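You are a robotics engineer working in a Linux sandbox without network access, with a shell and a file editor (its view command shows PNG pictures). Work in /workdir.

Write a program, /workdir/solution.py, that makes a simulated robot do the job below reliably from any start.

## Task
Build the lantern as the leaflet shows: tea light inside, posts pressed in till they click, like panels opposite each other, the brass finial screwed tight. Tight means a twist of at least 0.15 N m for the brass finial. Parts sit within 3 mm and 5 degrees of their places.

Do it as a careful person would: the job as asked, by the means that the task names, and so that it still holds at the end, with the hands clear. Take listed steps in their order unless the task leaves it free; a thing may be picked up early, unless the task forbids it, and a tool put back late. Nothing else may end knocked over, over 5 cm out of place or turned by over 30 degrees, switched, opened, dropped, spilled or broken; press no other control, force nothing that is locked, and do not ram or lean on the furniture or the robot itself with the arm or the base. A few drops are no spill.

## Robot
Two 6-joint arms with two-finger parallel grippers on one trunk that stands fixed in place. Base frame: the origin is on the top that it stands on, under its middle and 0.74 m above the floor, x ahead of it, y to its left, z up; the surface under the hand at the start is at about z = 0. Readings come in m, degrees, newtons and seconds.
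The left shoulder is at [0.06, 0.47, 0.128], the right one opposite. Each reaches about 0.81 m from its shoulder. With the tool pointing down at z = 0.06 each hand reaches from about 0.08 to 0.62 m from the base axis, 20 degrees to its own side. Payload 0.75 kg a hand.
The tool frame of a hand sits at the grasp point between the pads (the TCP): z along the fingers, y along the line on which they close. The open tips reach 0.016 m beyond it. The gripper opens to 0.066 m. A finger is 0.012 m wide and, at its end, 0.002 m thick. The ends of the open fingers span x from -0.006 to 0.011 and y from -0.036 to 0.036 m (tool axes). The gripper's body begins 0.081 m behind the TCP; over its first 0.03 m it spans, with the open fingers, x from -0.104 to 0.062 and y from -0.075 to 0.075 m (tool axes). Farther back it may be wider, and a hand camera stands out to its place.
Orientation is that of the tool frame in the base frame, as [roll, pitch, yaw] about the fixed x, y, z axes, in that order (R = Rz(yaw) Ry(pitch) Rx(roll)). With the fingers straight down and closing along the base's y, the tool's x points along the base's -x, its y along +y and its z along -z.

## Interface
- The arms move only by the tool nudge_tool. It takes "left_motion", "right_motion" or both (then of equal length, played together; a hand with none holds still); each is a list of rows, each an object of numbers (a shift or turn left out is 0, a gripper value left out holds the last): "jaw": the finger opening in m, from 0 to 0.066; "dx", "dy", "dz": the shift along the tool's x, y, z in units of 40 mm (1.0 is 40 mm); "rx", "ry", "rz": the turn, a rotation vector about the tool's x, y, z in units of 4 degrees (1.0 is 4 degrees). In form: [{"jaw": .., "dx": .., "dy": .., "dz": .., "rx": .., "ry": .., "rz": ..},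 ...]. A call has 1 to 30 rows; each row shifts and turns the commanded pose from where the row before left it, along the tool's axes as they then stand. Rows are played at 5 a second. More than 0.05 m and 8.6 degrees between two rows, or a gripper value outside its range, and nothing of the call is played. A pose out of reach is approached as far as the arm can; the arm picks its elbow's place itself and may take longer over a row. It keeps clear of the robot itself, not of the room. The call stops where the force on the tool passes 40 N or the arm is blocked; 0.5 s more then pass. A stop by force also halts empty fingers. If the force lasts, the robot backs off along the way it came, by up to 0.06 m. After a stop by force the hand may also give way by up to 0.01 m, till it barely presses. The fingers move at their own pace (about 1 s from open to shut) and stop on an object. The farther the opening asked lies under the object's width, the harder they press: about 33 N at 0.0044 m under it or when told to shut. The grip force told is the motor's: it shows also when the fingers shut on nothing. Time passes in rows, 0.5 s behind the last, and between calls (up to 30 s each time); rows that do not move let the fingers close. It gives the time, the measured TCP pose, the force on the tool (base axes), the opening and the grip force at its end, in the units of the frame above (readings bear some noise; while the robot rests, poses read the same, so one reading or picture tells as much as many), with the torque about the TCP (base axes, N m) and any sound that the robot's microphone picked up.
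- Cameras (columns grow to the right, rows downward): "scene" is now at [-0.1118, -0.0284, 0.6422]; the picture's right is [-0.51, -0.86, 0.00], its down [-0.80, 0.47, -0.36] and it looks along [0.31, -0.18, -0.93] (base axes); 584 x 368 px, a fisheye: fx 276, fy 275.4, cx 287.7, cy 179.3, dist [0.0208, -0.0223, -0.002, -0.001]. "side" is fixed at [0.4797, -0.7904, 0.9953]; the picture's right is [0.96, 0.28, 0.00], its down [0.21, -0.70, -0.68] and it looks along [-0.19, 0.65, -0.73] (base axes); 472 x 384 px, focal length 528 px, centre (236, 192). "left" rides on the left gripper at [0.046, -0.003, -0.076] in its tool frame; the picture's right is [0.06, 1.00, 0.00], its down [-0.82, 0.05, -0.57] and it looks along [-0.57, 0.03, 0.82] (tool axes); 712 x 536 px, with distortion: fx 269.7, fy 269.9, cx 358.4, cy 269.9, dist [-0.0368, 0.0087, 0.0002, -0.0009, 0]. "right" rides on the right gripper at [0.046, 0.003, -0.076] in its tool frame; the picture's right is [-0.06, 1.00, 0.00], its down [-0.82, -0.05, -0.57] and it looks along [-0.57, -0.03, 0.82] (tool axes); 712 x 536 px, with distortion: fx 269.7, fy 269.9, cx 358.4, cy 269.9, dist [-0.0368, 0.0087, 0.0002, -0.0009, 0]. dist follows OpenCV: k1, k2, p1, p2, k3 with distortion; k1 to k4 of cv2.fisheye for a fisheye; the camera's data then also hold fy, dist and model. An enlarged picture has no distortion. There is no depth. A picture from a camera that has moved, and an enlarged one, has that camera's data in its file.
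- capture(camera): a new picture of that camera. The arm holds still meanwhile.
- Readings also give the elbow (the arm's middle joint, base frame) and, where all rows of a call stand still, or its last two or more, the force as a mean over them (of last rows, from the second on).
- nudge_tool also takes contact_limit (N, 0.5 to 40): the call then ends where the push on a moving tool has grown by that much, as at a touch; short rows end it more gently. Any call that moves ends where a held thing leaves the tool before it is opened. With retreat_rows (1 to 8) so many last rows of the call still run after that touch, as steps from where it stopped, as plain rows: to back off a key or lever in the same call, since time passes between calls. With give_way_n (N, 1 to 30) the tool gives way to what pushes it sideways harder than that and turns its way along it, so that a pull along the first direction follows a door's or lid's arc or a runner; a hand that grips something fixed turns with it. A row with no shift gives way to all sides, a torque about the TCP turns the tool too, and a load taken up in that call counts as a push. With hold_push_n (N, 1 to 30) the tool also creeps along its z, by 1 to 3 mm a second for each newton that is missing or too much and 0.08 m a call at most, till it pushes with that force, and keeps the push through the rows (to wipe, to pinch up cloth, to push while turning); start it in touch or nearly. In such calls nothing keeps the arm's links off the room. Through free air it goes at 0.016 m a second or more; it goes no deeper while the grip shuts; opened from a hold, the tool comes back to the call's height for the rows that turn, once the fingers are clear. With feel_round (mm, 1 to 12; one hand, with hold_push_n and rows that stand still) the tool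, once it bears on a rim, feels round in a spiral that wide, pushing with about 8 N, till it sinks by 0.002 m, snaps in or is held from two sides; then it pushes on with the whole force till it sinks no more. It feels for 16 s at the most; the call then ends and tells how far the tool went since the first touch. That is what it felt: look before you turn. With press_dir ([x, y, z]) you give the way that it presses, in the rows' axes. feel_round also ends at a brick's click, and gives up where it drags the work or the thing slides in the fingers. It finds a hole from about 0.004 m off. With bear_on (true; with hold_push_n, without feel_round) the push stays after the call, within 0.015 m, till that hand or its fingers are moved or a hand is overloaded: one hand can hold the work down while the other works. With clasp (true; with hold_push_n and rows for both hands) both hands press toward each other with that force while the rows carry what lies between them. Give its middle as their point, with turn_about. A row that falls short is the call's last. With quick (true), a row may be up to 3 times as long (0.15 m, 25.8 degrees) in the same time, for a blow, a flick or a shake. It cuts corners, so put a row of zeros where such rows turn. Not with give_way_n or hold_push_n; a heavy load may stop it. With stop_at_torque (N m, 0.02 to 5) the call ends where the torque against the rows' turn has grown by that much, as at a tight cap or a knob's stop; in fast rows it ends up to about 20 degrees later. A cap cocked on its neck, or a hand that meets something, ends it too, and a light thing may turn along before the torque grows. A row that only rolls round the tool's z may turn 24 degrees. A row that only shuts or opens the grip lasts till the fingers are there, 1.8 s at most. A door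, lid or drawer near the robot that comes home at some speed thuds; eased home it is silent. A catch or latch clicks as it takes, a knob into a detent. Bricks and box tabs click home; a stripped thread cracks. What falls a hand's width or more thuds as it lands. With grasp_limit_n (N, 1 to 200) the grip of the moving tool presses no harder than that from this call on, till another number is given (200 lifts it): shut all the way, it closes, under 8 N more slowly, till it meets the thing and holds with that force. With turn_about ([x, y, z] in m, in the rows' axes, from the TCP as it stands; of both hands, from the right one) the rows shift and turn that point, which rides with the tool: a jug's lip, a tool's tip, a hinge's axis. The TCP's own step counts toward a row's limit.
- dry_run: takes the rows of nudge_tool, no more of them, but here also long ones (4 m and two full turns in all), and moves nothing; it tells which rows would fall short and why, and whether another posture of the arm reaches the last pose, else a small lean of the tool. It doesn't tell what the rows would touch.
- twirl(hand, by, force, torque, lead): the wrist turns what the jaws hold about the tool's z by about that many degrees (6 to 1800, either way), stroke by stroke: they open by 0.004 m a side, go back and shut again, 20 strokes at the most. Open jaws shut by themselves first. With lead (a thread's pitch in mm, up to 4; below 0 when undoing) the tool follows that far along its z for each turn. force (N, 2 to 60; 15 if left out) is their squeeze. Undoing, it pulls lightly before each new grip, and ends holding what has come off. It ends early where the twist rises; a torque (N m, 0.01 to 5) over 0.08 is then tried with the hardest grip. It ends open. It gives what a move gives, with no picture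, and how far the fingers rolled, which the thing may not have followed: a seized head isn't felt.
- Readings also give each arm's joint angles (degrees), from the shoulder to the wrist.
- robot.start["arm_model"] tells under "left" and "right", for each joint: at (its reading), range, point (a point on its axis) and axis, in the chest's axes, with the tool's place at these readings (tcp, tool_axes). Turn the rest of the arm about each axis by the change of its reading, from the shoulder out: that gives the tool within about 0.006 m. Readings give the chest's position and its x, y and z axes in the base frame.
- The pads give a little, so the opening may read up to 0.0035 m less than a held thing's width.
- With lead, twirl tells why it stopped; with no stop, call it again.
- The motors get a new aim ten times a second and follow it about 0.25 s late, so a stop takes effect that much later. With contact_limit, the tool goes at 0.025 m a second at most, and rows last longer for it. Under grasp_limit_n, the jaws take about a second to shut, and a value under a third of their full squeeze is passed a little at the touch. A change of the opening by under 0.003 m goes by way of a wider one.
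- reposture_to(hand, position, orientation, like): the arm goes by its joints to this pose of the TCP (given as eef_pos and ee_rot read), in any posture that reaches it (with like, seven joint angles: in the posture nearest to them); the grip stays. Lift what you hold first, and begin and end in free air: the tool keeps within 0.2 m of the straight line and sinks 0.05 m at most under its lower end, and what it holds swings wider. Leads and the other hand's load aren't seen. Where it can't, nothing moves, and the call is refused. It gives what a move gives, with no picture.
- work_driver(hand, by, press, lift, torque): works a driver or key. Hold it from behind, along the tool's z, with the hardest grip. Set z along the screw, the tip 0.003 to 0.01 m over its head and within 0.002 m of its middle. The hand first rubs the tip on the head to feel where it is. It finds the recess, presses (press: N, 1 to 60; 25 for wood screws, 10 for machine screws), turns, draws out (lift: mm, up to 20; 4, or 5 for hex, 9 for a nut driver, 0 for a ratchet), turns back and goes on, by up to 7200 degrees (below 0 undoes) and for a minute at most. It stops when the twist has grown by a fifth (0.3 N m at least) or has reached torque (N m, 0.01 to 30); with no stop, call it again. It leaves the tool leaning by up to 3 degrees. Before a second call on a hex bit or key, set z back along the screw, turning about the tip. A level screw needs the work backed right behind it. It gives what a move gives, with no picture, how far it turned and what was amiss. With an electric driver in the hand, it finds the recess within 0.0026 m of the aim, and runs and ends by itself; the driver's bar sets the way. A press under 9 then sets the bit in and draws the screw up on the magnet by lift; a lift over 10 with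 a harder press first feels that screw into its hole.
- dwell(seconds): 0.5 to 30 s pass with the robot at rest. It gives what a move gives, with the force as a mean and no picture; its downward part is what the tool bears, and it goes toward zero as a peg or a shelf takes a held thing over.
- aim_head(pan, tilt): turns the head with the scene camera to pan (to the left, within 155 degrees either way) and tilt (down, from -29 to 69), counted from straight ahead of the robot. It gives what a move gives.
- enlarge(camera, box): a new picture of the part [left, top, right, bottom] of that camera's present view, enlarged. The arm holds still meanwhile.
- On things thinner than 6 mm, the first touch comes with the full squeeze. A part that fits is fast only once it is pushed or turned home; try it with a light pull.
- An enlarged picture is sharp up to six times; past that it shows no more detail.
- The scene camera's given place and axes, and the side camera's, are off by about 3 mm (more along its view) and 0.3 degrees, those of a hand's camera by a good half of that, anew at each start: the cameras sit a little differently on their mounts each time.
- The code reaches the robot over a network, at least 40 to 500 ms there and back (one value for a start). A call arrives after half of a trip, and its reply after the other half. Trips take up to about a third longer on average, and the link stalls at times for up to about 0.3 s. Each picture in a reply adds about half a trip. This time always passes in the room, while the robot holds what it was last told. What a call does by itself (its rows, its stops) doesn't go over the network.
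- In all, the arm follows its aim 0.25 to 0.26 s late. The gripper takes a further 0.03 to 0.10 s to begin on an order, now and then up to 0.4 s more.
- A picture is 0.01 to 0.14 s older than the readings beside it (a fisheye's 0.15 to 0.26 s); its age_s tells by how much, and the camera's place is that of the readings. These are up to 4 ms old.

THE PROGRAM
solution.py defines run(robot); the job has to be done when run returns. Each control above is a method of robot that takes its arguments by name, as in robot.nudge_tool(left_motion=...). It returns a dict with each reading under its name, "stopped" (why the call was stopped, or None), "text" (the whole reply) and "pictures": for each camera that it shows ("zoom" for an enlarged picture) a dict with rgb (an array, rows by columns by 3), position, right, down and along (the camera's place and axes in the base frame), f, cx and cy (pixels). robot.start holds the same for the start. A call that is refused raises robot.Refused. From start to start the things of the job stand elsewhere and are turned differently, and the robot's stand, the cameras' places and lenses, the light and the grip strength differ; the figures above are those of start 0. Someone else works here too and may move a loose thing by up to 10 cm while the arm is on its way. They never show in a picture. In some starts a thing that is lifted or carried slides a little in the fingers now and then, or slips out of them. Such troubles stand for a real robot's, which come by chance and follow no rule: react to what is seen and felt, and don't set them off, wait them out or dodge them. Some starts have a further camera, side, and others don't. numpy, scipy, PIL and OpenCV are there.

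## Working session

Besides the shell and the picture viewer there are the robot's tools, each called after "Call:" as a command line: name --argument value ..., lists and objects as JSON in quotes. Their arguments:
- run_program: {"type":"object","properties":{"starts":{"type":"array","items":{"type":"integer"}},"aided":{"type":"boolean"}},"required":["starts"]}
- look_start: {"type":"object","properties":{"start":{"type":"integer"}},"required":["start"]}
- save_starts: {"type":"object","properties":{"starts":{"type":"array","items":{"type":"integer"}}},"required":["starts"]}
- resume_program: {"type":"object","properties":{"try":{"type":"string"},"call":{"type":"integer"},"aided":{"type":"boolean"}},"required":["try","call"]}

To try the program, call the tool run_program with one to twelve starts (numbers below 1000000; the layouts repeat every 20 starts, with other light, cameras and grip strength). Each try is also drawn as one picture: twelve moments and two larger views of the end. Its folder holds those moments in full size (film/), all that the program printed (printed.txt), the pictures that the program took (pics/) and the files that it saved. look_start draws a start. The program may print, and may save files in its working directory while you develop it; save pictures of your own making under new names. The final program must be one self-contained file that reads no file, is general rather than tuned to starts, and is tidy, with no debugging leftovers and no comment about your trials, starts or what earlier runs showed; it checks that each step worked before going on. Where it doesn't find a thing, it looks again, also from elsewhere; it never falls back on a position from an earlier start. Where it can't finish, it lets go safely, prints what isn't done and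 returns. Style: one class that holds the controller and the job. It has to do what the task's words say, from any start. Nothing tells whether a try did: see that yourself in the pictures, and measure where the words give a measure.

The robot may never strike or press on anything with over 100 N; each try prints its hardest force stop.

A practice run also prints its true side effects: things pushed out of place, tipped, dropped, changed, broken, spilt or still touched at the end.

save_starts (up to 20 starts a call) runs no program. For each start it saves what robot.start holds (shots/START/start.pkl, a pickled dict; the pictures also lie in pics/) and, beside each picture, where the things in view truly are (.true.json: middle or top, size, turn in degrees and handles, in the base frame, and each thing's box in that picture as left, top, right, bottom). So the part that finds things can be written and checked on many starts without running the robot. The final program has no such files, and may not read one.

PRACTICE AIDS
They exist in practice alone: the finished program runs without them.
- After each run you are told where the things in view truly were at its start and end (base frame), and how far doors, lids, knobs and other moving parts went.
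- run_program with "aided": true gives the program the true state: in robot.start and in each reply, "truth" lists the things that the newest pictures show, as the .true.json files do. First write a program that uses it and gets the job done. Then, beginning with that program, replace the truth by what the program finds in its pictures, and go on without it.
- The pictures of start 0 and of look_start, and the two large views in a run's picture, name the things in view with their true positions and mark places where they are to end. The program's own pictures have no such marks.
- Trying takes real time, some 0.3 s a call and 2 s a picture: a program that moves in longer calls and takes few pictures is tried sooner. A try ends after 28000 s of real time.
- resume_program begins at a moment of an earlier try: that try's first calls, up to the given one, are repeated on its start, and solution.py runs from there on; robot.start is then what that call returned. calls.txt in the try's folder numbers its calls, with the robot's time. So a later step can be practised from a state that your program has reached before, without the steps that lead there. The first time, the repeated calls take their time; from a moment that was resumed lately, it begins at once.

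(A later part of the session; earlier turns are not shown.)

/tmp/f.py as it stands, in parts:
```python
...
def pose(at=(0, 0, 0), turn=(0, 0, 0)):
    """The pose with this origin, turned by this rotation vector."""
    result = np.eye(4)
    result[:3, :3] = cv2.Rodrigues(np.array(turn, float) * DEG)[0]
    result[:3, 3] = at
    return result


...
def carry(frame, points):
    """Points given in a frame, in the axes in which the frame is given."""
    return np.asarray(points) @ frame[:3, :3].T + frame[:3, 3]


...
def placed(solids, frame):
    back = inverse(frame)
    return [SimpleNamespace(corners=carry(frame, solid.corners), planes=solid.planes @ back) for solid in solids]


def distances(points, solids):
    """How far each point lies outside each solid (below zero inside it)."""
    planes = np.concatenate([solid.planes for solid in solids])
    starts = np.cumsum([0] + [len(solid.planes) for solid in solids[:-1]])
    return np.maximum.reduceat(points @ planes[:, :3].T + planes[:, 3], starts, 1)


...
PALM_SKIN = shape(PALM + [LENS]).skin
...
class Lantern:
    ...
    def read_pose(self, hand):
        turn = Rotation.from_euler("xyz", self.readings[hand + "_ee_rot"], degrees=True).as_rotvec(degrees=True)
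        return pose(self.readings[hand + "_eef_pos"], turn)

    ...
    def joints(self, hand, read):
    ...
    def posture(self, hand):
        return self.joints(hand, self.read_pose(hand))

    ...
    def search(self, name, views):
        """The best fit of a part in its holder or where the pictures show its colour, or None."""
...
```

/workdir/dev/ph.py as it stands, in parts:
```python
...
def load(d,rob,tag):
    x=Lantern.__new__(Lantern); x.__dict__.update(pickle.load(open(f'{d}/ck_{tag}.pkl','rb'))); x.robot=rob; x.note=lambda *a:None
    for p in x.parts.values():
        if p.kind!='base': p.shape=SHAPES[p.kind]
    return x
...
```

View /workdir/runs/040_start812/film.png

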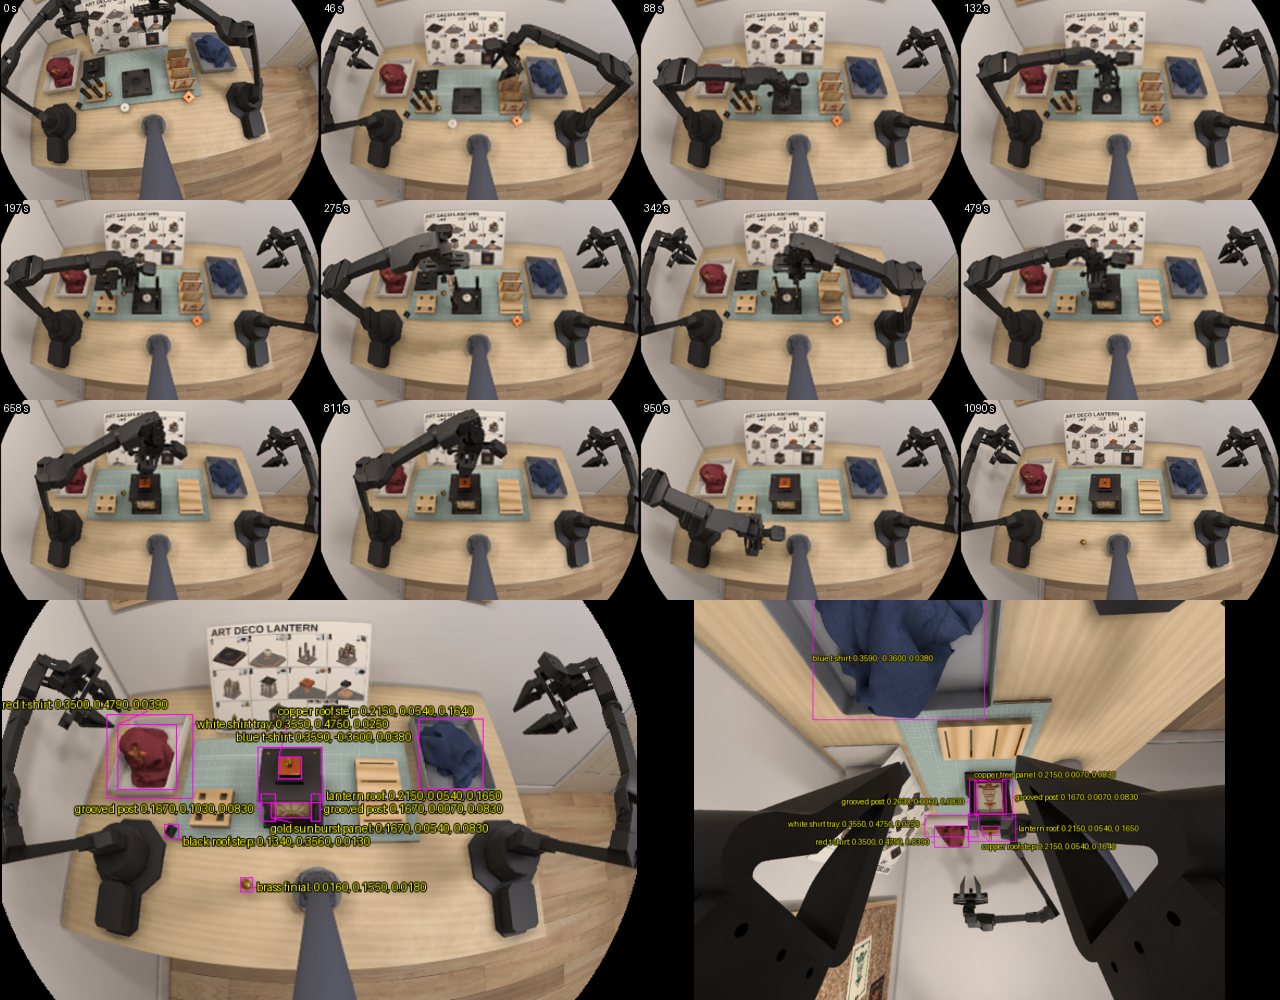

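```bash
cd /workdir; awk -F'[][ ]' '$2>=338 && $2<=378' runs/040_start812/notes.txt | grep -v "fit " | cut -c1-170; cat src/e_plan.py
```

```text
[338 533s] PLAN black step left [-74.5 292.5  28.9 179.  -14.8 151.9] 1.3
[343 549s] near [ 0.6 -1.9  4.2] [ 0.2  0.  -0. ]
[344 550s] near [1.  0.3 5.1] [ 0.1  0.1 -0. ]
[345 552s] near [0.9 0.2 6.1] [-0.1  0.2  0.1]
[346 554s] near [0.6 1.2 7. ] [0.5 0.6 0.1]
[347 555s] gripped [-0.2  1.   6.8  0.6  0.6 -0.3] 0.0265
[353 565s] near [ 2.5 -6.5 -1.2] [ 0.6  0.5 -0.3]
[354 567s] near [ 5.2 -6.3 -1.3] [ 0.4  0.1 -0.1]
[355 568s] near [ 1.8 -8.   0.3] [ 0.1 -0.1 -0.1]
[356 570s] near [ 3.3 -7.6  1.7] [-0.1  0.1  0. ]
[357 572s]   move [ 6.5 -0.3 -0.3 18.5] -> [ 2.7 -7. ] 24.8 [7.1, -18.2, 6.9]
[358 573s] near [ 2.8 -6.1 10.7] [-1.1 -0.4 -0.2]
[359 575s] near [ 2.4 -6.4 10.7] [-1.3 -0.6 -0.2]
[360 577s] near [ 2.3 -6.5 11.7] [-1.4 -0.6 -0.1]
[361 578s] near [ 1.9 -5.4 12.3] [-1.2 -0.6  0. ]
[362 580s]   move [ 6.5  0.7 -0.9 18.5] -> [ 2.8 -6. ] 30.8 [6.8, -17.6, 5.7]
[363 582s] near [ 3.4 -5.5 12.8] [-1.6 -0.5 -0.1]
[364 583s] near [ 3.2 -4.7 15.3] [-1.5 -0.5  0. ]
[365 585s] near [ 1.6 -5.6 12. ] [-1.4 -0.7 -0.2]
[366 587s] near [ 2.1 -5.8 11.5] [-1.5 -0.6  0.2]
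[367 588s]   move [ 6.5 -0.9  0.7 18.5] -> [ 0.9 -5.1] 30.0 [6.6, -18.6, 6.2]
[368 590s] near [ 1.9 -4.9 16.9] [-2.  -0.9 -0.1]
[369 592s] near [ 2.5 -5.5 16. ] [-1.9 -0.6 -0.1]
[370 594s] near [ 2.1 -5.5 12.9] [-1.6 -0.5  0. ]
[371 595s] near [ 2.  -5.  16.2] [-1.6 -0.9 -0.1]
[372 597s]   move [ 6.5 -1.2 -1.2 18.5] -> [ 0.7 -6.5] 30.7 [6.8, -17.3, 5.9]
[373 598s]   move [ 6.5  0.  33. ] -> [ 3.3 -2.4] 48.3 [-6.7, 15.6, -9.2]
[378 602s] near [ 0.9 -4.5 14.7] [-1.9 -0.3  0.1]

    # ------------------------------------------------------------------------ planning grips

    def opening_for(self, name):
        return min(self.parts[name].shape.width + 0.016, WIDEST)

    def grips(self, name, frame):
        """The tool's poses in the frame of a part that has this pose, in groups of like ones, the best group first."""
        form = self.parts[name].shape
        if lean_of(frame) > LYING:
            height = form.grips[0][1] * MM
            waist = carry(frame, UP * np.clip(height, 0.010, 0.05))
            waist[2] = max(waist[2], floor_at(waist) + 0.0125)
            bearing = np.arctan2(frame[1, 2], frame[0, 2]) / DEG
            return [[inverse(frame) @ grasp(bearing + flip, tilt, waist)]
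                    for flip, tilt in ((180, 52), (0, -42), (180, 40), (0, 0), (180, 0), (0, 25), (180, 25),
                                       (0, -25), (180, -25), (180, -12), (0, 35), (180, -35))]
        groups = []
        for tilt, height in form.grips:
            tips = 0.007 * np.cos(tilt * DEG) + max(0.007 * np.sin(tilt * DEG), -0.005 * np.sin(tilt * DEG))
            groups.append([grasp(yaw, tilt, UP * (height * MM + tips)) for yaw in np.arange(0, 360, 360 / form.turns)])
        return groups

    def strain(self, hand, tool, back, lift, skin, solids, limit=np.inf):
        """How awkward it is to have the tool here, to draw it back and to raise it; endless if over the limit."""
        joints = self.joints(hand, inverse(self.stand) @ tool)
        if not reachable(joints):
            return np.inf
        poses = [tool] + [tool @ pose(UP * -share * back) for share in (0.2, 0.55, 1)]
        poses += [raised(tool, height) for height in np.linspace(0, lift, int(lift / 0.03) + 2)[1:]]
        error = inverse(self.warp(hand, self.links(hand, joints)[:7]))
        postures = np.array([self.joints(hand, error @ each) for each in poses])
        _, _, elbow, roll, pitch, twist = postures.T / DEG
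        loads = (45 - elbow.min()) / 25, (24 - elbow.min()) / 3, abs(roll).max() / 70, (35 - pitch.min()) / 15
        effort = (np.maximum(loads, 0) ** 2).sum() + (abs(twist).max() / 170) ** 4
        if effort > limit or not reachable(postures):
            return np.inf
        room = []
        for joints, each in zip(postures, poses):
            room.append(self.clearance(hand, joints, each, skin, solids))
            if room[-1] < 0:
                return np.inf
        effort += 2 * max(0, 1 - min(room[1:]) / 0.008)
        return effort if effort < limit else np.inf

    def easiest(self, hand, name, tools, back, lift, solids, limit=np.inf):
        """The least strain of these poses of the tool at a part, and which of them has it."""
        skin, best = self.hand_skin(self.opening_for(name)), None
        for index, tool in enumerate(tools):
            strain = self.strain(hand, tool, back, lift, skin, solids, best[0] if best else limit)
            best = best if strain == np.inf else (strain, index)
        return best

    def plan(self, name, start, goals, rise, solids, groups=None, limit=np.inf):
        """The hand and grip that suit both taking a part at one pose and setting it down at one of some others."""
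        best, form = None, self.parts[name].shape
        for rank, grips in enumerate(groups or self.grips(name, start)):
            if distances(carry(grips[0], PALM_SKIN), form.solids).min() < 0.005:
                continue
            for hand in HANDS:
                option = (name, hand, rank)
                extra = 0.15 * rank + self.setbacks[option]
                spare = (best.strain if best else limit) - extra
                take = self.easiest(hand, name, [start @ grip for grip in grips], BACK, form.lift, solids, spare)
                put = take and self.easiest(hand, name, [goal @ grips[take[1]] for goal in goals], AWAY, rise, solids,
                                            spare - take[0])
                if put:
                    best = SimpleNamespace(name=name, hand=hand, grip=grips[take[1]], start=start, goal=goals[put[1]],
                                           strain=take[0] + put[0] + extra, option=option,
                                           detour=False, turned=None, screwed=False)
        return best

    def site(self, name):
        """The solids that will stand about when a part's turn comes, and the pose of its seat."""
        kinds = [kind for kind, _ in self.steps]
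        turn, base = kinds.index(self.parts[name].kind), self.parts["base"].pose
        gone = [other for other, part in self.parts.items() if part.kind in kinds[:turn] and part.seat is None]
        built = [solid for kind, seat in self.steps[:turn] for solid in placed(SHAPES[kind].solids, base @ seat)]
        return self.fixtures() + self.part_solids([name, *gone]) + built, base @ self.steps[turn][1]

    def plan_fitting(self, name, start, limit=np.inf):
        """A plan that ends with the part in its seat."""
        part, (solids, seat) = self.parts[name], self.site(name)
        rise = part.shape.rims[0] + HOVER
        if lean_of(start) > LYING and part.kind != "post":
            return None
        if part.kind != "finial":
            return self.plan(name, start, turned(seat, part.shape.turns), rise, solids, limit=limit)
        # The wrist screws it on, so it is held along its axis; that leans a little if the arm is too short otherwise.
        for lean, most in ((0, 3), (1.5, 3), (3, 4), (4.5, limit)):
            axes = [unit(np.cross(seat[:3, 3] - carry(self.stand, arm.shoulder), UP)) for arm in self.arms.values()]
            goals = [goal for axis in axes for goal in turned(moved(seat, np.r_[0, 0, 0, axis * lean * DEG]), 6)]
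            plan = self.plan(name, start, goals, rise, solids, self.grips(name, start)[:1], most)
            if plan:
                return plan
        return None

    def free_spots(self, name, solids):
        """Level places with room around them that both arms reach, the best first."""
        spots = np.array([(x, y, 0) for x in np.arange(-0.2, 0.17, 0.02) for y in np.arange(-0.26, 0.27, 0.02)])
        spots[:, 2] = floor_at(spots)
        size = np.linalg.norm(self.parts[name].shape.corners - self.parts[name].shape.middle, axis=1).max()
        low, high = [distances(spots + UP * height, solids[2:]).min(1) for height in (0.008, 0.1)]
        shoulders = carry(self.stand, [arm.shoulder for arm in self.arms.values()])
        reach = np.linalg.norm(spots - shoulders[:, None], axis=2).max(0)
        level = abs(distances(spots, [BOARD_SIDES])[:, 0]) > size + 0.004
        merit = np.minimum(low - size, 0.04) + np.minimum(high, 0.1) - 0.4 * np.maximum(reach, 0.55)
        merit[~level | (low < size + 0.012)] = -np.inf
        chosen = []
        while len(chosen) < 6 and merit.max() > -np.inf:
            chosen.append(spots[merit.argmax()])
            merit[np.linalg.norm(spots - chosen[-1], axis=1) < 0.06] = -np.inf
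        return chosen

    def plan_detour(self, name, start, solids, again=True):
        """A plan that sets the part down somewhere from where it is easier to go on: upright, if it lies."""
        part, lean = self.parts[name], lean_of(start)
        leans = [0] if lean < LYING else [lean] if part.kind == "post" else [max(0, lean - 94), *[lean] * again]
        spots = self.free_spots(name, solids + self.site(name)[0][2:])
        for lean, spot in [(lean, spot) for lean in leans for spot in spots]:
            goals = [resting(part.shape, spot, yaw, lean) for yaw in range(0, 360, 30)]
            for _ in range(1 if lean < LYING else 6):
                plan = self.plan(name, start, goals, HOVER, solids)
                if not plan:
                    break
                after = plan.goal if lean > LYING else resting(part.shape, spot, yaw_of(plan.goal), 0)
                if self.plan_fitting(name, after, 4):
                    return plan
                if lean > LYING and again and self.plan_detour(name, after, solids, False):
                    return plan
                goals = [goal for goal in goals if abs(gap(goal, plan.goal)).max() > 0.6]
        return None
```

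View /workdir/runs/040_start812/fit_352_blackstep.png

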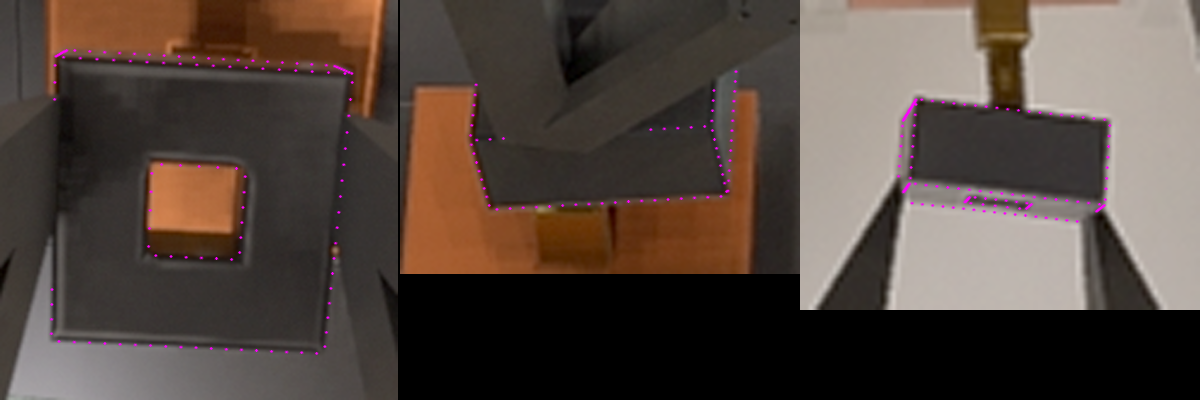

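```bash
cd /workdir; cat > /tmp/l.py <<'EOF'
import pickle,numpy as np,re
L=pickle.load(open('runs/040_start812/log.pkl','rb'))
for l in L:
    if 338<=l['n']<=362 and l['name']=='nudge_tool' and 'left_motion' in l['kw']:
        r=l['r']; print(l['n'],len(l['kw']['left_motion']),r['left_joint angles'],np.round((l['aim']['left'][:3,3]-r['left_eef_pos'])*1000,1),r['left_eef_pos'],r['left_wrist_force'],repr(r['text'].split('clock')[0][:260]))
print(L[342]['r']['text'])
EOF
python3 /tmp/l.py; python3 - <<'EOF'
import pickle,glob
s=pickle.load(open(sorted(glob.glob('/workdir/shots/*/start.pkl'))[0],'rb')); print(s['arm_model']['left']['range'])
EOF
```

```text
340 23 [49.7, -19.3, 0.0, 142.8, 5.1, 69.9, 21.5] [-4.4  2.5 -0.6] [0.1518, 0.3364, 0.0714] [2.6, 0.0, 3.0] ''
342 4 [49.4, -16.4, 0.0, 147.7, 6.4, 62.2, 20.5] [-4.4  4.2 -2. ] [0.1439, 0.342, 0.0413] [0.9, -1.2, 3.8] ''
343 6 [49.8, -15.0, 0.0, 148.9, 6.8, 60.3, 20.1] [-5.9  4.7 -5.5] [0.1401, 0.3434, 0.0323] [1.4, -1.6, 3.9] ''
344 6 [49.2, -15.4, 0.0, 149.0, 6.7, 60.6, 19.6] [-7.   4.  -8.6] [0.1405, 0.3456, 0.0332] [1.3, 1.5, 3.0] ''
345 6 [49.0, -15.6, 0.0, 149.0, 6.9, 60.7, 19.4] [ -8.3   4.8 -12. ] [0.1405, 0.3455, 0.0342] [2.8, 0.1, 4.1] ''
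346 6 [49.0, -15.5, 0.0, 148.7, 6.8, 61.5, 19.5] [ -9.6   5.  -15.7] [0.1402, 0.3464, 0.0351] [1.7, -0.7, 3.6] ''
347 1 [49.3, -15.3, 0.0, 148.7, 6.8, 61.5, 19.5] [ -8.7   5.1 -15.5] [0.1393, 0.3463, 0.0349] [0.8, 0.9, 4.4] ''
348 5 [49.2, -18.8, 0.0, 146.5, 6.5, 68.5, 20.4] [ -3.3   1.6 -10.3] [0.1371, 0.3486, 0.0567] [-1.0, 1.3, -6.4] ''
349 25 [68.2, 28.8, 0.0, 51.3, 3.1, 111.7, -20.5] [ -9.2   0.6 -15.3] [0.2185, 0.0471, 0.219] [-0.6, 1.6, 6.4] ''
353 6 [68.3, 29.1, 0.0, 50.7, 2.7, 112.1, -19.9] [-10.    2.6 -13.6] [0.2194, 0.0471, 0.2189] [4.7, -13.3, 13.2] ''
354 6 [68.1, 29.0, 0.0, 50.9, 2.3, 111.8, -20.0] [-12.8   3.1  -9.2] [0.2219, 0.0474, 0.2188] [7.4, -15.8, 9.0] ''
355 6 [68.5, 28.8, 0.0, 50.8, 2.3, 111.7, -19.6] [-10.9   5.   -6.6] [0.2185, 0.0458, 0.2204] [6.2, -14.5, 5.3] ''
356 6 [68.3, 28.7, 0.0, 50.7, 2.6, 111.7, -19.7] [-12.    5.5  -3.7] [0.22, 0.0463, 0.2218] [6.8, -17.7, 5.4] ''
357 4 [68.4, 27.8, 0.0, 52.5, 2.2, 110.3, -19.8] [-11.9   5.3  -4.1] [0.2192, 0.0473, 0.2196] [7.1, -18.2, 6.9] ''
358 6 [68.2, 27.9, 0.0, 50.1, 2.4, 112.1, -19.9] [-11.7   4.3  -8.4] [0.2203, 0.0477, 0.2308] [4.3, -10.0, 5.2] ''
359 6 [68.4, 27.7, 0.0, 50.4, 2.3, 111.7, -19.8] [-11.6   5.4  -4.2] [0.2198, 0.0474, 0.2308] [7.3, -17.8, 7.6] ''
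360 6 [68.3, 27.6, 0.0, 50.4, 2.3, 111.7, -19.7] [-11.5   5.7  -3.7] [0.2197, 0.0474, 0.2318] [7.1, -19.2, 7.7] ''
361 6 [68.3, 27.5, 0.0, 50.5, 2.3, 111.9, -19.7] [-10.9   4.8  -4.3] [0.2193, 0.0484, 0.2324] [7.6, -18.2, 6.5] ''
362 4 [68.3, 27.2, 0.0, 52.4, 2.3, 110.4, -19.8] [-11.    4.6  -4.4] [0.2192, 0.0486, 0.2256] [6.8, -17.6, 5.7] ''
clock: 548.6
left_eef_pos: [0.1401, 0.3434, 0.0323]
left_ee_rot: [179.7, -15.1, 154.5]
left_wrist_force: [1.4, -1.6, 3.9]
left_wrist_torque: [0.09, 0.12, 0.14]
left_width: 0.044
left_grip_force: 0.0
left_joint angles: [49.8, -15.0, 0.0, 148.9, 6.8, 60.3, 20.1]
left_elbow: [0.0456, 0.4834, 0.4336]
right_eef_pos: [0.2726, -0.4263, 0.2698]
right_ee_rot: [178.9, 26.1, -90.7]
right_wrist_force: [4.5, 0.4, 2.4]
right_wrist_torque: [-0.12, 0.16, -0.09]
right_width: 0.0581
right_grip_force: 0.1
right_joint angles: [-11.6, -26.2, 0.0, 111.3, 25.7, 100.3, -97.7]
right_elbow: [-0.0179, -0.4534, 0.4224]
left joints allow a turn about the tool's z of: [80.0, 0.0]
chest position: [-0.0001, -0.0001, 0.128]
chest axes: [[1.0, 0.0, 0.0], [0.0, 1.0, 0.0], [0.0, 0.0, 1.0]]
head pan, tilt: [-0.1, 62.1]
[[-175.0, 175.0], [-104.0, 70.0], [0.0, 0.0], [2.0, 178.0], [-175.0, 175.0], [-105.0, 126.0], [-175.0, 175.0]]
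```

```bash
cd /workdir; cat > dev/sags.py <<'EOF'
import pickle,glob,sys,re,numpy as np
sys.path.insert(0,'/workdir'); import solution as S
from types import SimpleNamespace
s=pickle.load(open(sorted(glob.glob('/workdir/shots/*/start.pkl'))[0],'rb'))
x=S.Lantern(SimpleNamespace(start=s))
for d in sorted(sum([glob.glob(f'/workdir/runs/{r}_*') for r in sys.argv[1:]],[])):
    try: L=pickle.load(open(d+'/log.pkl','rb'))
    except Exception: continue
    O=[];el=(0,);z=[]
    for l in L:
        if l['name']!='nudge_tool': continue
        h='left' if 'left_motion' in l['kw'] else 'right'; r=l['r']; x.readings.update(r)
        q=x.posture(h); el=max(el,(round(q[2]/S.DEG),h[0],l['n']))
        a=r.get(h+" joints allow a turn about the tool's z of")
        if a is not None and min(np.abs(a))<6 and abs(q[5])<150*S.DEG: z.append((l['n'],round(q[2]/S.DEG),a))
        if len(l['kw'][h+'_motion'])>=10 and 'dx' in l['kw'][h+'_motion'][0]: O.append((x.joints(h,l['aim'][h])-q)/S.DEG)
    O=np.abs(O); print(d[-12:],'p90',np.round(np.percentile(O,90,axis=0),1),'max',np.round(O.max(0),1),el,z[:3],len(z))
EOF
python3 dev/sags.py 035 037 040; grep -n "^PEDESTAL\|^LYING\|^PALM\|^LENS\|^LIMB" -A1 src/a_geom.py
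```

```text
035_start601 p90 [ 5.6  4.6  4.5  1.5  3.4 17. ] max [ 14.5  21.1  35.   15.8  34.1 160.4] (128, 'l', 123) [] 0
035_start602 p90 [0.9 1.1 1.7 1.1 1.1 1.2] max [ 1.7  5.1 11.   7.1  8.7 21.4] (137, 'l', 72) [] 0
035_start604 p90 [0.9 1.  1.5 0.9 1.1 1.3] max [11.8  5.6  7.5  8.1  7.1 23.7] (132, 'l', 77) [] 0
035_start605 p90 [2.1 2.2 1.  1.1 1.9 4.6] max [ 36.6  32.1  32.5  13.5  34.3 121.6] (141, 'l', 83) [] 0
035_start607 p90 [2.4 2.6 2.6 1.2 1.7 5.6] max [33.  28.8 18.2 28.  21.8 68. ] (127, 'l', 59) [] 0
035_start610 p90 [1.  1.1 1.2 0.7 0.9 1.3] max [ 8.5  8.2 10.1  6.3  3.3 17.7] (134, 'l', 287) [] 0
035_start611 p90 [1.1 2.2 1.3 0.8 1.  2. ] max [ 1.3  6.7 13.7  1.2 19.   3.5] (123, 'l', 73) [] 0
035_start613 p90 [2.9 2.8 2.5 1.3 1.4 4.3] max [37.9 30.1 13.1 10.3 31.4 36.7] (132, 'l', 75) [] 0
035_start615 p90 [1.8 1.6 2.  1.  0.8 1.5] max [11.7 12.4 11.9  6.4 11.1 38.7] (140, 'l', 38) [] 0
035_start616 p90 [2.4 3.5 2.1 1.2 2.  3.9] max [26.5 25.2 13.6 32.4 29.4 21. ] (140, 'l', 106) [] 0
035_start617 p90 [1.8 1.5 1.9 0.9 1.  5.6] max [11.8 11.3 20.   8.1  9.8 60.5] (132, 'l', 90) [] 0
035_start619 p90 [0.9 1.1 0.8 0.9 0.7 1.5] max [ 6.1 23.7  4.9  3.4 19.5 12. ] (137, 'l', 52) [] 0
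037_start700 p90 [0.7 1.7 1.  0.7 0.7 1. ] max [ 3.2 19.3  5.9  1.1 19.2  3.5] (124, 'r', 160) [] 0
037_start701 p90 [ 5.5  6.2  6.   3.3  3.4 18.1] max [ 15.2  21.9  33.7  16.   32.5 159.3] (128, 'l', 110) [] 0
037_start703 p90 [0.8 1.2 0.9 0.8 0.7 1.2] max [ 3.7  5.4 10.2  1.9 14.   5.5] (125, 'r', 155) [] 0
037_start705 p90 [2.4 1.5 1.5 1.5 1.3 6.3] max [ 38.1  31.4  26.5  14.   35.2 121.7] (141, 'l', 80) [] 0
037_start706 p90 [1.7 2.3 2.3 0.9 1.1 2.5] max [ 11.   19.   33.4  14.9  21.1 156.1] (124, 'l', 93) [] 0
037_start707 p90 [4.  5.5 3.4 2.1 1.4 8. ] max [37.3 29.1 18.5 28.1 21.8 67.3] (124, 'l', 81) [] 0
037_start709 p90 [0.9 1.1 1.2 0.9 0.6 1.1] max [34.8 25.6  4.  10.4 25.9 39.1] (136, 'l', 345) [] 0
037_start711 p90 [1.4 1.9 2.2 0.9 1.  2.3] max [ 4.4  6.9 12.   3.9 19.4 10.8] (121, 'r', 400) [] 0
037_start713 p90 [2.1 2.6 2.  0.9 1.6 7.3] max [ 10.4  26.7  43.    5.9  15.1 153.9] (131, 'l', 53) [] 0
037_start715 p90 [1.4 3.7 3.3 0.8 2.1 6.5] max [ 10.4  24.3  45.9   6.3  19.5 144.4] (135, 'l', 28) [] 0
037_start716 p90 [ 8.9  5.5  4.9  3.1  4.  14.5] max [48.2 27.1 11.9 34.6 19.2 85.4] (140, 'l', 112) [] 0
037_start717 p90 [1.  1.7 1.6 1.2 1.  1.3] max [12.   7.8  9.8  8.6  4.6 24. ] (132, 'l', 90) [] 0
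040_start805 p90 [1.1 1.  1.2 1.  1.1 1.3] max [ 48.6  24.6  33.7   8.6  25.7 116.1] (141, 'l', 78) [] 0
040_start807 p90 [2.6 2.2 2.1 1.2 1.1 5.6] max [37.9 28.2 18.4 28.  21.2 67.8] (127, 'l', 57) [] 0
040_start808 p90 [1.3 1.3 1.  0.7 0.8 1.2] max [12.3 15.1 17.2  2.4 34.  10.2] (132, 'l', 93) [] 0
040_start809 p90 [0.8 0.9 1.  1.  0.7 0.9] max [ 9.5 25.   6.6  2.4 19.8 12.3] (136, 'l', 372) [] 0
040_start810 p90 [1.3 1.4 1.6 0.7 0.7 1.9] max [11.6 15.4 14.1  8.1  5.2 23.7] (133, 'l', 290) [] 0
040_start811 p90 [1.1 3.7 2.2 0.9 2.  3.3] max [ 9.3  8.8 10.   8.3 12.8 22. ] (122, 'l', 67) [] 0
040_start812 p90 [1.9 1.4 2.  1.5 3.3 1.4] max [20.4 20.5  6.  11.3 10.7 46.9] (140, 'l', 80) [(343, 138, [80.0, 0.0]), (344, 138, [80.0, 0.0]), (345, 138, [80.0, 0.0])] 4
040_start813 p90 [0.8 2.3 1.4 1.  1.  0.9] max [ 8.5 20.4 12.6  6.2 19.9 36.5] (131, 'l', 70) [] 0
040_start815 p90 [1.5 1.5 1.5 0.9 0.9 1.6] max [ 6.   6.6 11.1  4.1 14.5 43.4] (135, 'l', 28) [] 0
040_start816 p90 [2.9 5.5 1.6 1.4 2.8 6.7] max [25.5 25.5 14.6 32.2 20.3 20.8] (140, 'l', 104) [] 0
040_start817 p90 [1.3 1.6 1.6 1.1 1.1 1.6] max [16.4 12.8 16.5  8.6  3.5 43.5] (132, 'l', 87) [] 0
040_start821 p90 [ 5.   4.   2.6  1.3  3.2 12.7] max [ 15.3  21.8  34.   16.4  33.9 159.8] (128, 'l', 105) [] 0
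273:LENS = block((40, 61), (-9, 9), (-90, -70))
274:PALM = [block((-32, 31), (-76, 76), (-104, -80)), block((-33, 28), (-26, 26), (-215, -104)),
275-        block((-104, -33), (-28, 28), (-136, -92))]
--
277:PALM_SKIN = shape(PALM + [LENS]).skin
278-MAST = [prism(0, 52, 98, 12), prism(52, 80, 84, 8), prism(80, 135, 64, 8),
--
280:LIMB = [prism(-35, 335, 84)]
281:PEDESTAL = [prism(0, 170, 204, 8), block((-230, 0), (-75, 75), (0, 90))]
282-
283:LYING = 45
284-
```

```bash
cd /workdir; cat > dev/ped.py <<'EOF'
import pickle,glob,sys,re,numpy as np
sys.path.insert(0,'/workdir'); import solution as S
from types import SimpleNamespace
s=pickle.load(open(sorted(glob.glob('/workdir/shots/*/start.pkl'))[0],'rb'))
x=S.Lantern(SimpleNamespace(start=s)); out=[]; sags=[]
for d in sorted(sum([glob.glob(f'/workdir/runs/{r}_*') for r in sys.argv[1:]],[])):
    try: L=pickle.load(open(d+'/log.pkl','rb'))
    except Exception: continue
    best=(9,); lim=[]
    for l in L:
        if l['name']!='nudge_tool': continue
        h='left' if 'left_motion' in l['kw'] else 'right'; r=l['r']; x.readings.update(r)
        t=x.read_pose(h); P=S.carry(t,S.PALM_SKIN); sol=S.placed(S.PEDESTAL,S.pose(x.arms[h].shoulder*[1,1,0]))
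        D=S.distances(P,sol).min(1); a=r.get(h+" joints allow a turn about the tool's z of")
        best=min(best,(round(D.min(),4),h[0],l['n'],np.round(S.PALM_SKIN[D.argmin()]*1000).tolist(),round(P[D.argmin()][2],3),a or []))
        if a is not None and min(np.abs(a))<25 and abs(x.posture(h)[5])<140*S.DEG: lim.append((l['n'],round(D.min()*1000),a))
    out.append((best,d[-12:],lim[:3]))
    m=np.zeros(6)
    for f in glob.glob(d+'/ck_*.pkl'):
        try: c=pickle.load(open(f,'rb'))
        except Exception as e: continue
        for a in c['arms'].values(): m=np.maximum(m,abs(a.sag)/S.DEG)
    sags.append((round(m.max(),2),np.round(m,1).tolist(),d[-12:]))
for o in sorted(out)[:10]: print(o)
print([ (o[1],o[2]) for o in out if o[2]][:8])
for o in sorted(sags)[::-1][:10]: print(o)
print(np.median([s[1] for s in sags],axis=0))
EOF
python3 dev/ped.py 033 034 035 036 037 039 040
```

```text
((np.float64(0.0002), 'l', 348, [61.0, 9.0, -70.0], np.float64(0.142), [190.0, -150.0]), '040_start812', [(342, 6, [90.0, -10.0]), (343, 3, [80.0, 0.0]), (344, 2, [80.0, 0.0])])
((np.float64(0.0133), 'l', 33, [31.0, -76.0, -104.0], np.float64(0.149), [70.0, -270.0]), '033_start416', [])
((np.float64(0.0135), 'l', 40, [61.0, -0.0, -90.0], np.float64(0.136), [180.0, -170.0]), '036_start615', [])
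((np.float64(0.0142), 'l', 56, [31.0, -76.0, -104.0], np.float64(0.15), [70.0, -270.0]), '040_start816', [])
((np.float64(0.0145), 'l', 91, [31.0, -76.0, -86.0], np.float64(0.184), [120.0, -220.0]), '034_start516', [])
((np.float64(0.0149), 'l', 358, [25.0, -76.0, -80.0], np.float64(0.119), [60.0, -280.0]), '033_start409', [])
((np.float64(0.0151), 'l', 339, [25.0, -76.0, -80.0], np.float64(0.119), [60.0, -290.0]), '036_start609', [])
((np.float64(0.0155), 'l', 108, [31.0, -76.0, -86.0], np.float64(0.185), [120.0, -220.0]), '037_start716', [])
((np.float64(0.0159), 'l', 77, [31.0, -58.0, -80.0], np.float64(0.181), [120.0, -220.0]), '036_start612', [])
((np.float64(0.0159), 'l', 346, [25.0, -76.0, -80.0], np.float64(0.119), [60.0, -290.0]), '037_start709', [])
[('034_start511', [(892, 275, [0.0, 0.0])]), ('034_start513', [(319, 301, [20.0, -220.0]), (321, 301, [20.0, -220.0]), (322, 300, [10.0, -220.0])]), ('036_start613', [(347, 299, [20.0, -220.0]), (349, 297, [10.0, -220.0]), (350, 298, [10.0, -220.0])]), ('037_start713', [(365, 298, [20.0, -220.0]), (367, 299, [20.0, -220.0]), (368, 299, [10.0, -220.0])]), ('040_start812', [(342, 6, [90.0, -10.0]), (343, 3, [80.0, 0.0]), (344, 2, [80.0, 0.0])])]
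(np.float64(2.5), [1.1, 2.4, 2.5, 0.7, 2.0, 0.8], '040_start807')
(np.float64(2.5), [0.9, 1.2, 2.5, 0.8, 2.0, 1.1], '035_start615')
(np.float64(2.5), [0.7, 1.8, 2.5, 0.9, 1.8, 0.8], '033_start410')
(np.float64(2.2), [0.7, 2.0, 2.2, 0.8, 1.5, 1.0], '034_start504')
(np.float64(2.18), [0.8, 0.9, 2.2, 0.8, 1.4, 0.9], '037_start715')
(np.float64(1.93), [0.9, 1.0, 1.9, 0.9, 1.4, 1.0], '033_start415')
(np.float64(1.86), [0.8, 1.0, 1.9, 1.1, 1.3, 1.0], '035_start602')
(np.float64(1.82), [0.9, 1.2, 1.8, 0.7, 1.1, 1.2], '033_start407')
(np.float64(1.82), [0.8, 1.8, 1.3, 0.7, 0.9, 0.8], '035_start610')
(np.float64(1.78), [0.8, 0.8, 1.8, 0.9, 0.9, 1.3], '037_start711')
[0.8 1.  1.1 0.8 0.6 0.9]
```

```bash
cd /workdir; grep -l "out of reach" runs/03[3-9]_*/notes.txt runs/040_*/notes.txt; grep -h MISHAP runs/035_*/notes.txt runs/037_*/notes.txt runs/040_*/notes.txt | sed 's/.*MISHAP//' | sort | uniq -c; python3 - <<'EOF'
import glob,re,numpy as np
G=[]
for f in glob.glob('/workdir/runs/03[3-9]_*/notes.txt')+glob.glob('/workdir/runs/040_*/notes.txt'):
    name=None
    for l in open(f):
        m=re.search(r'PLAN (.*?) (left|right)',l)
        if m: name=m[1]
        m=re.search(r'gripped \[(.*?)\] (\S+)',l)
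        if m: v=np.array(m[1].split(),float); G.append((round(abs(v[2]),1),round(np.linalg.norm(v[:3]),1),v[:3].tolist(),name,f[-22:-10]))
print(len(G)); 
for g in sorted(G)[::-1][:10]: print(g)
print()
for g in sorted(G,key=lambda g:-g[1])[:6]: print(g)
EOF
```

```text
runs/034_start505/notes.txt
      2  the black step doesn't go on
      1  the fingers missed the copper step
      1  the finial doesn't sit in its place
      1  the roof doesn't sit in its place
      1  the roof has moved
      1  the tea light has moved
1084
(np.float64(6.8), np.float64(6.9), [-0.2, 1.0, 6.8], 'black step', '040_start812')
(np.float64(3.3), np.float64(3.3), [-0.2, -0.4, 3.3], 'finial', '033_start409')
(np.float64(2.7), np.float64(2.8), [0.5, 0.4, -2.7], 'copper step', '040_start817')
(np.float64(2.6), np.float64(3.0), [0.4, -1.4, -2.6], 'panel 2', '034_start511')
(np.float64(2.5), np.float64(3.8), [-2.2, 1.8, -2.5], 'finial', '040_start808')
(np.float64(2.5), np.float64(2.7), [-0.7, 0.8, -2.5], 'finial', '036_start609')
(np.float64(2.5), np.float64(2.6), [0.4, -0.6, 2.5], 'finial', '035_start616')
(np.float64(2.4), np.float64(3.1), [2.0, -0.2, -2.4], 'panel 1', '034_start510')
(np.float64(2.4), np.float64(2.9), [1.7, -0.2, -2.4], 'panel 1', '035_start616')
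(np.float64(2.3), np.float64(2.7), [0.9, -1.2, 2.3], 'tea light', '033_start402')

(np.float64(6.8), np.float64(6.9), [-0.2, 1.0, 6.8], 'black step', '040_start812')
(np.float64(1.1), np.float64(4.0), [3.8, -0.3, -1.1], 'finial', '039_start802')
(np.float64(2.5), np.float64(3.8), [-2.2, 1.8, -2.5], 'finial', '040_start808')
(np.float64(1.7), np.float64(3.7), [-2.5, -2.2, -1.7], 'panel 1', '034_start501')
(np.float64(0.0), np.float64(3.5), [2.4, -2.5, -0.0], 'copper step', '040_start811')
(np.float64(0.5), np.float64(3.4), [3.4, 0.3, -0.5], 'panel 2', '035_start619')
```

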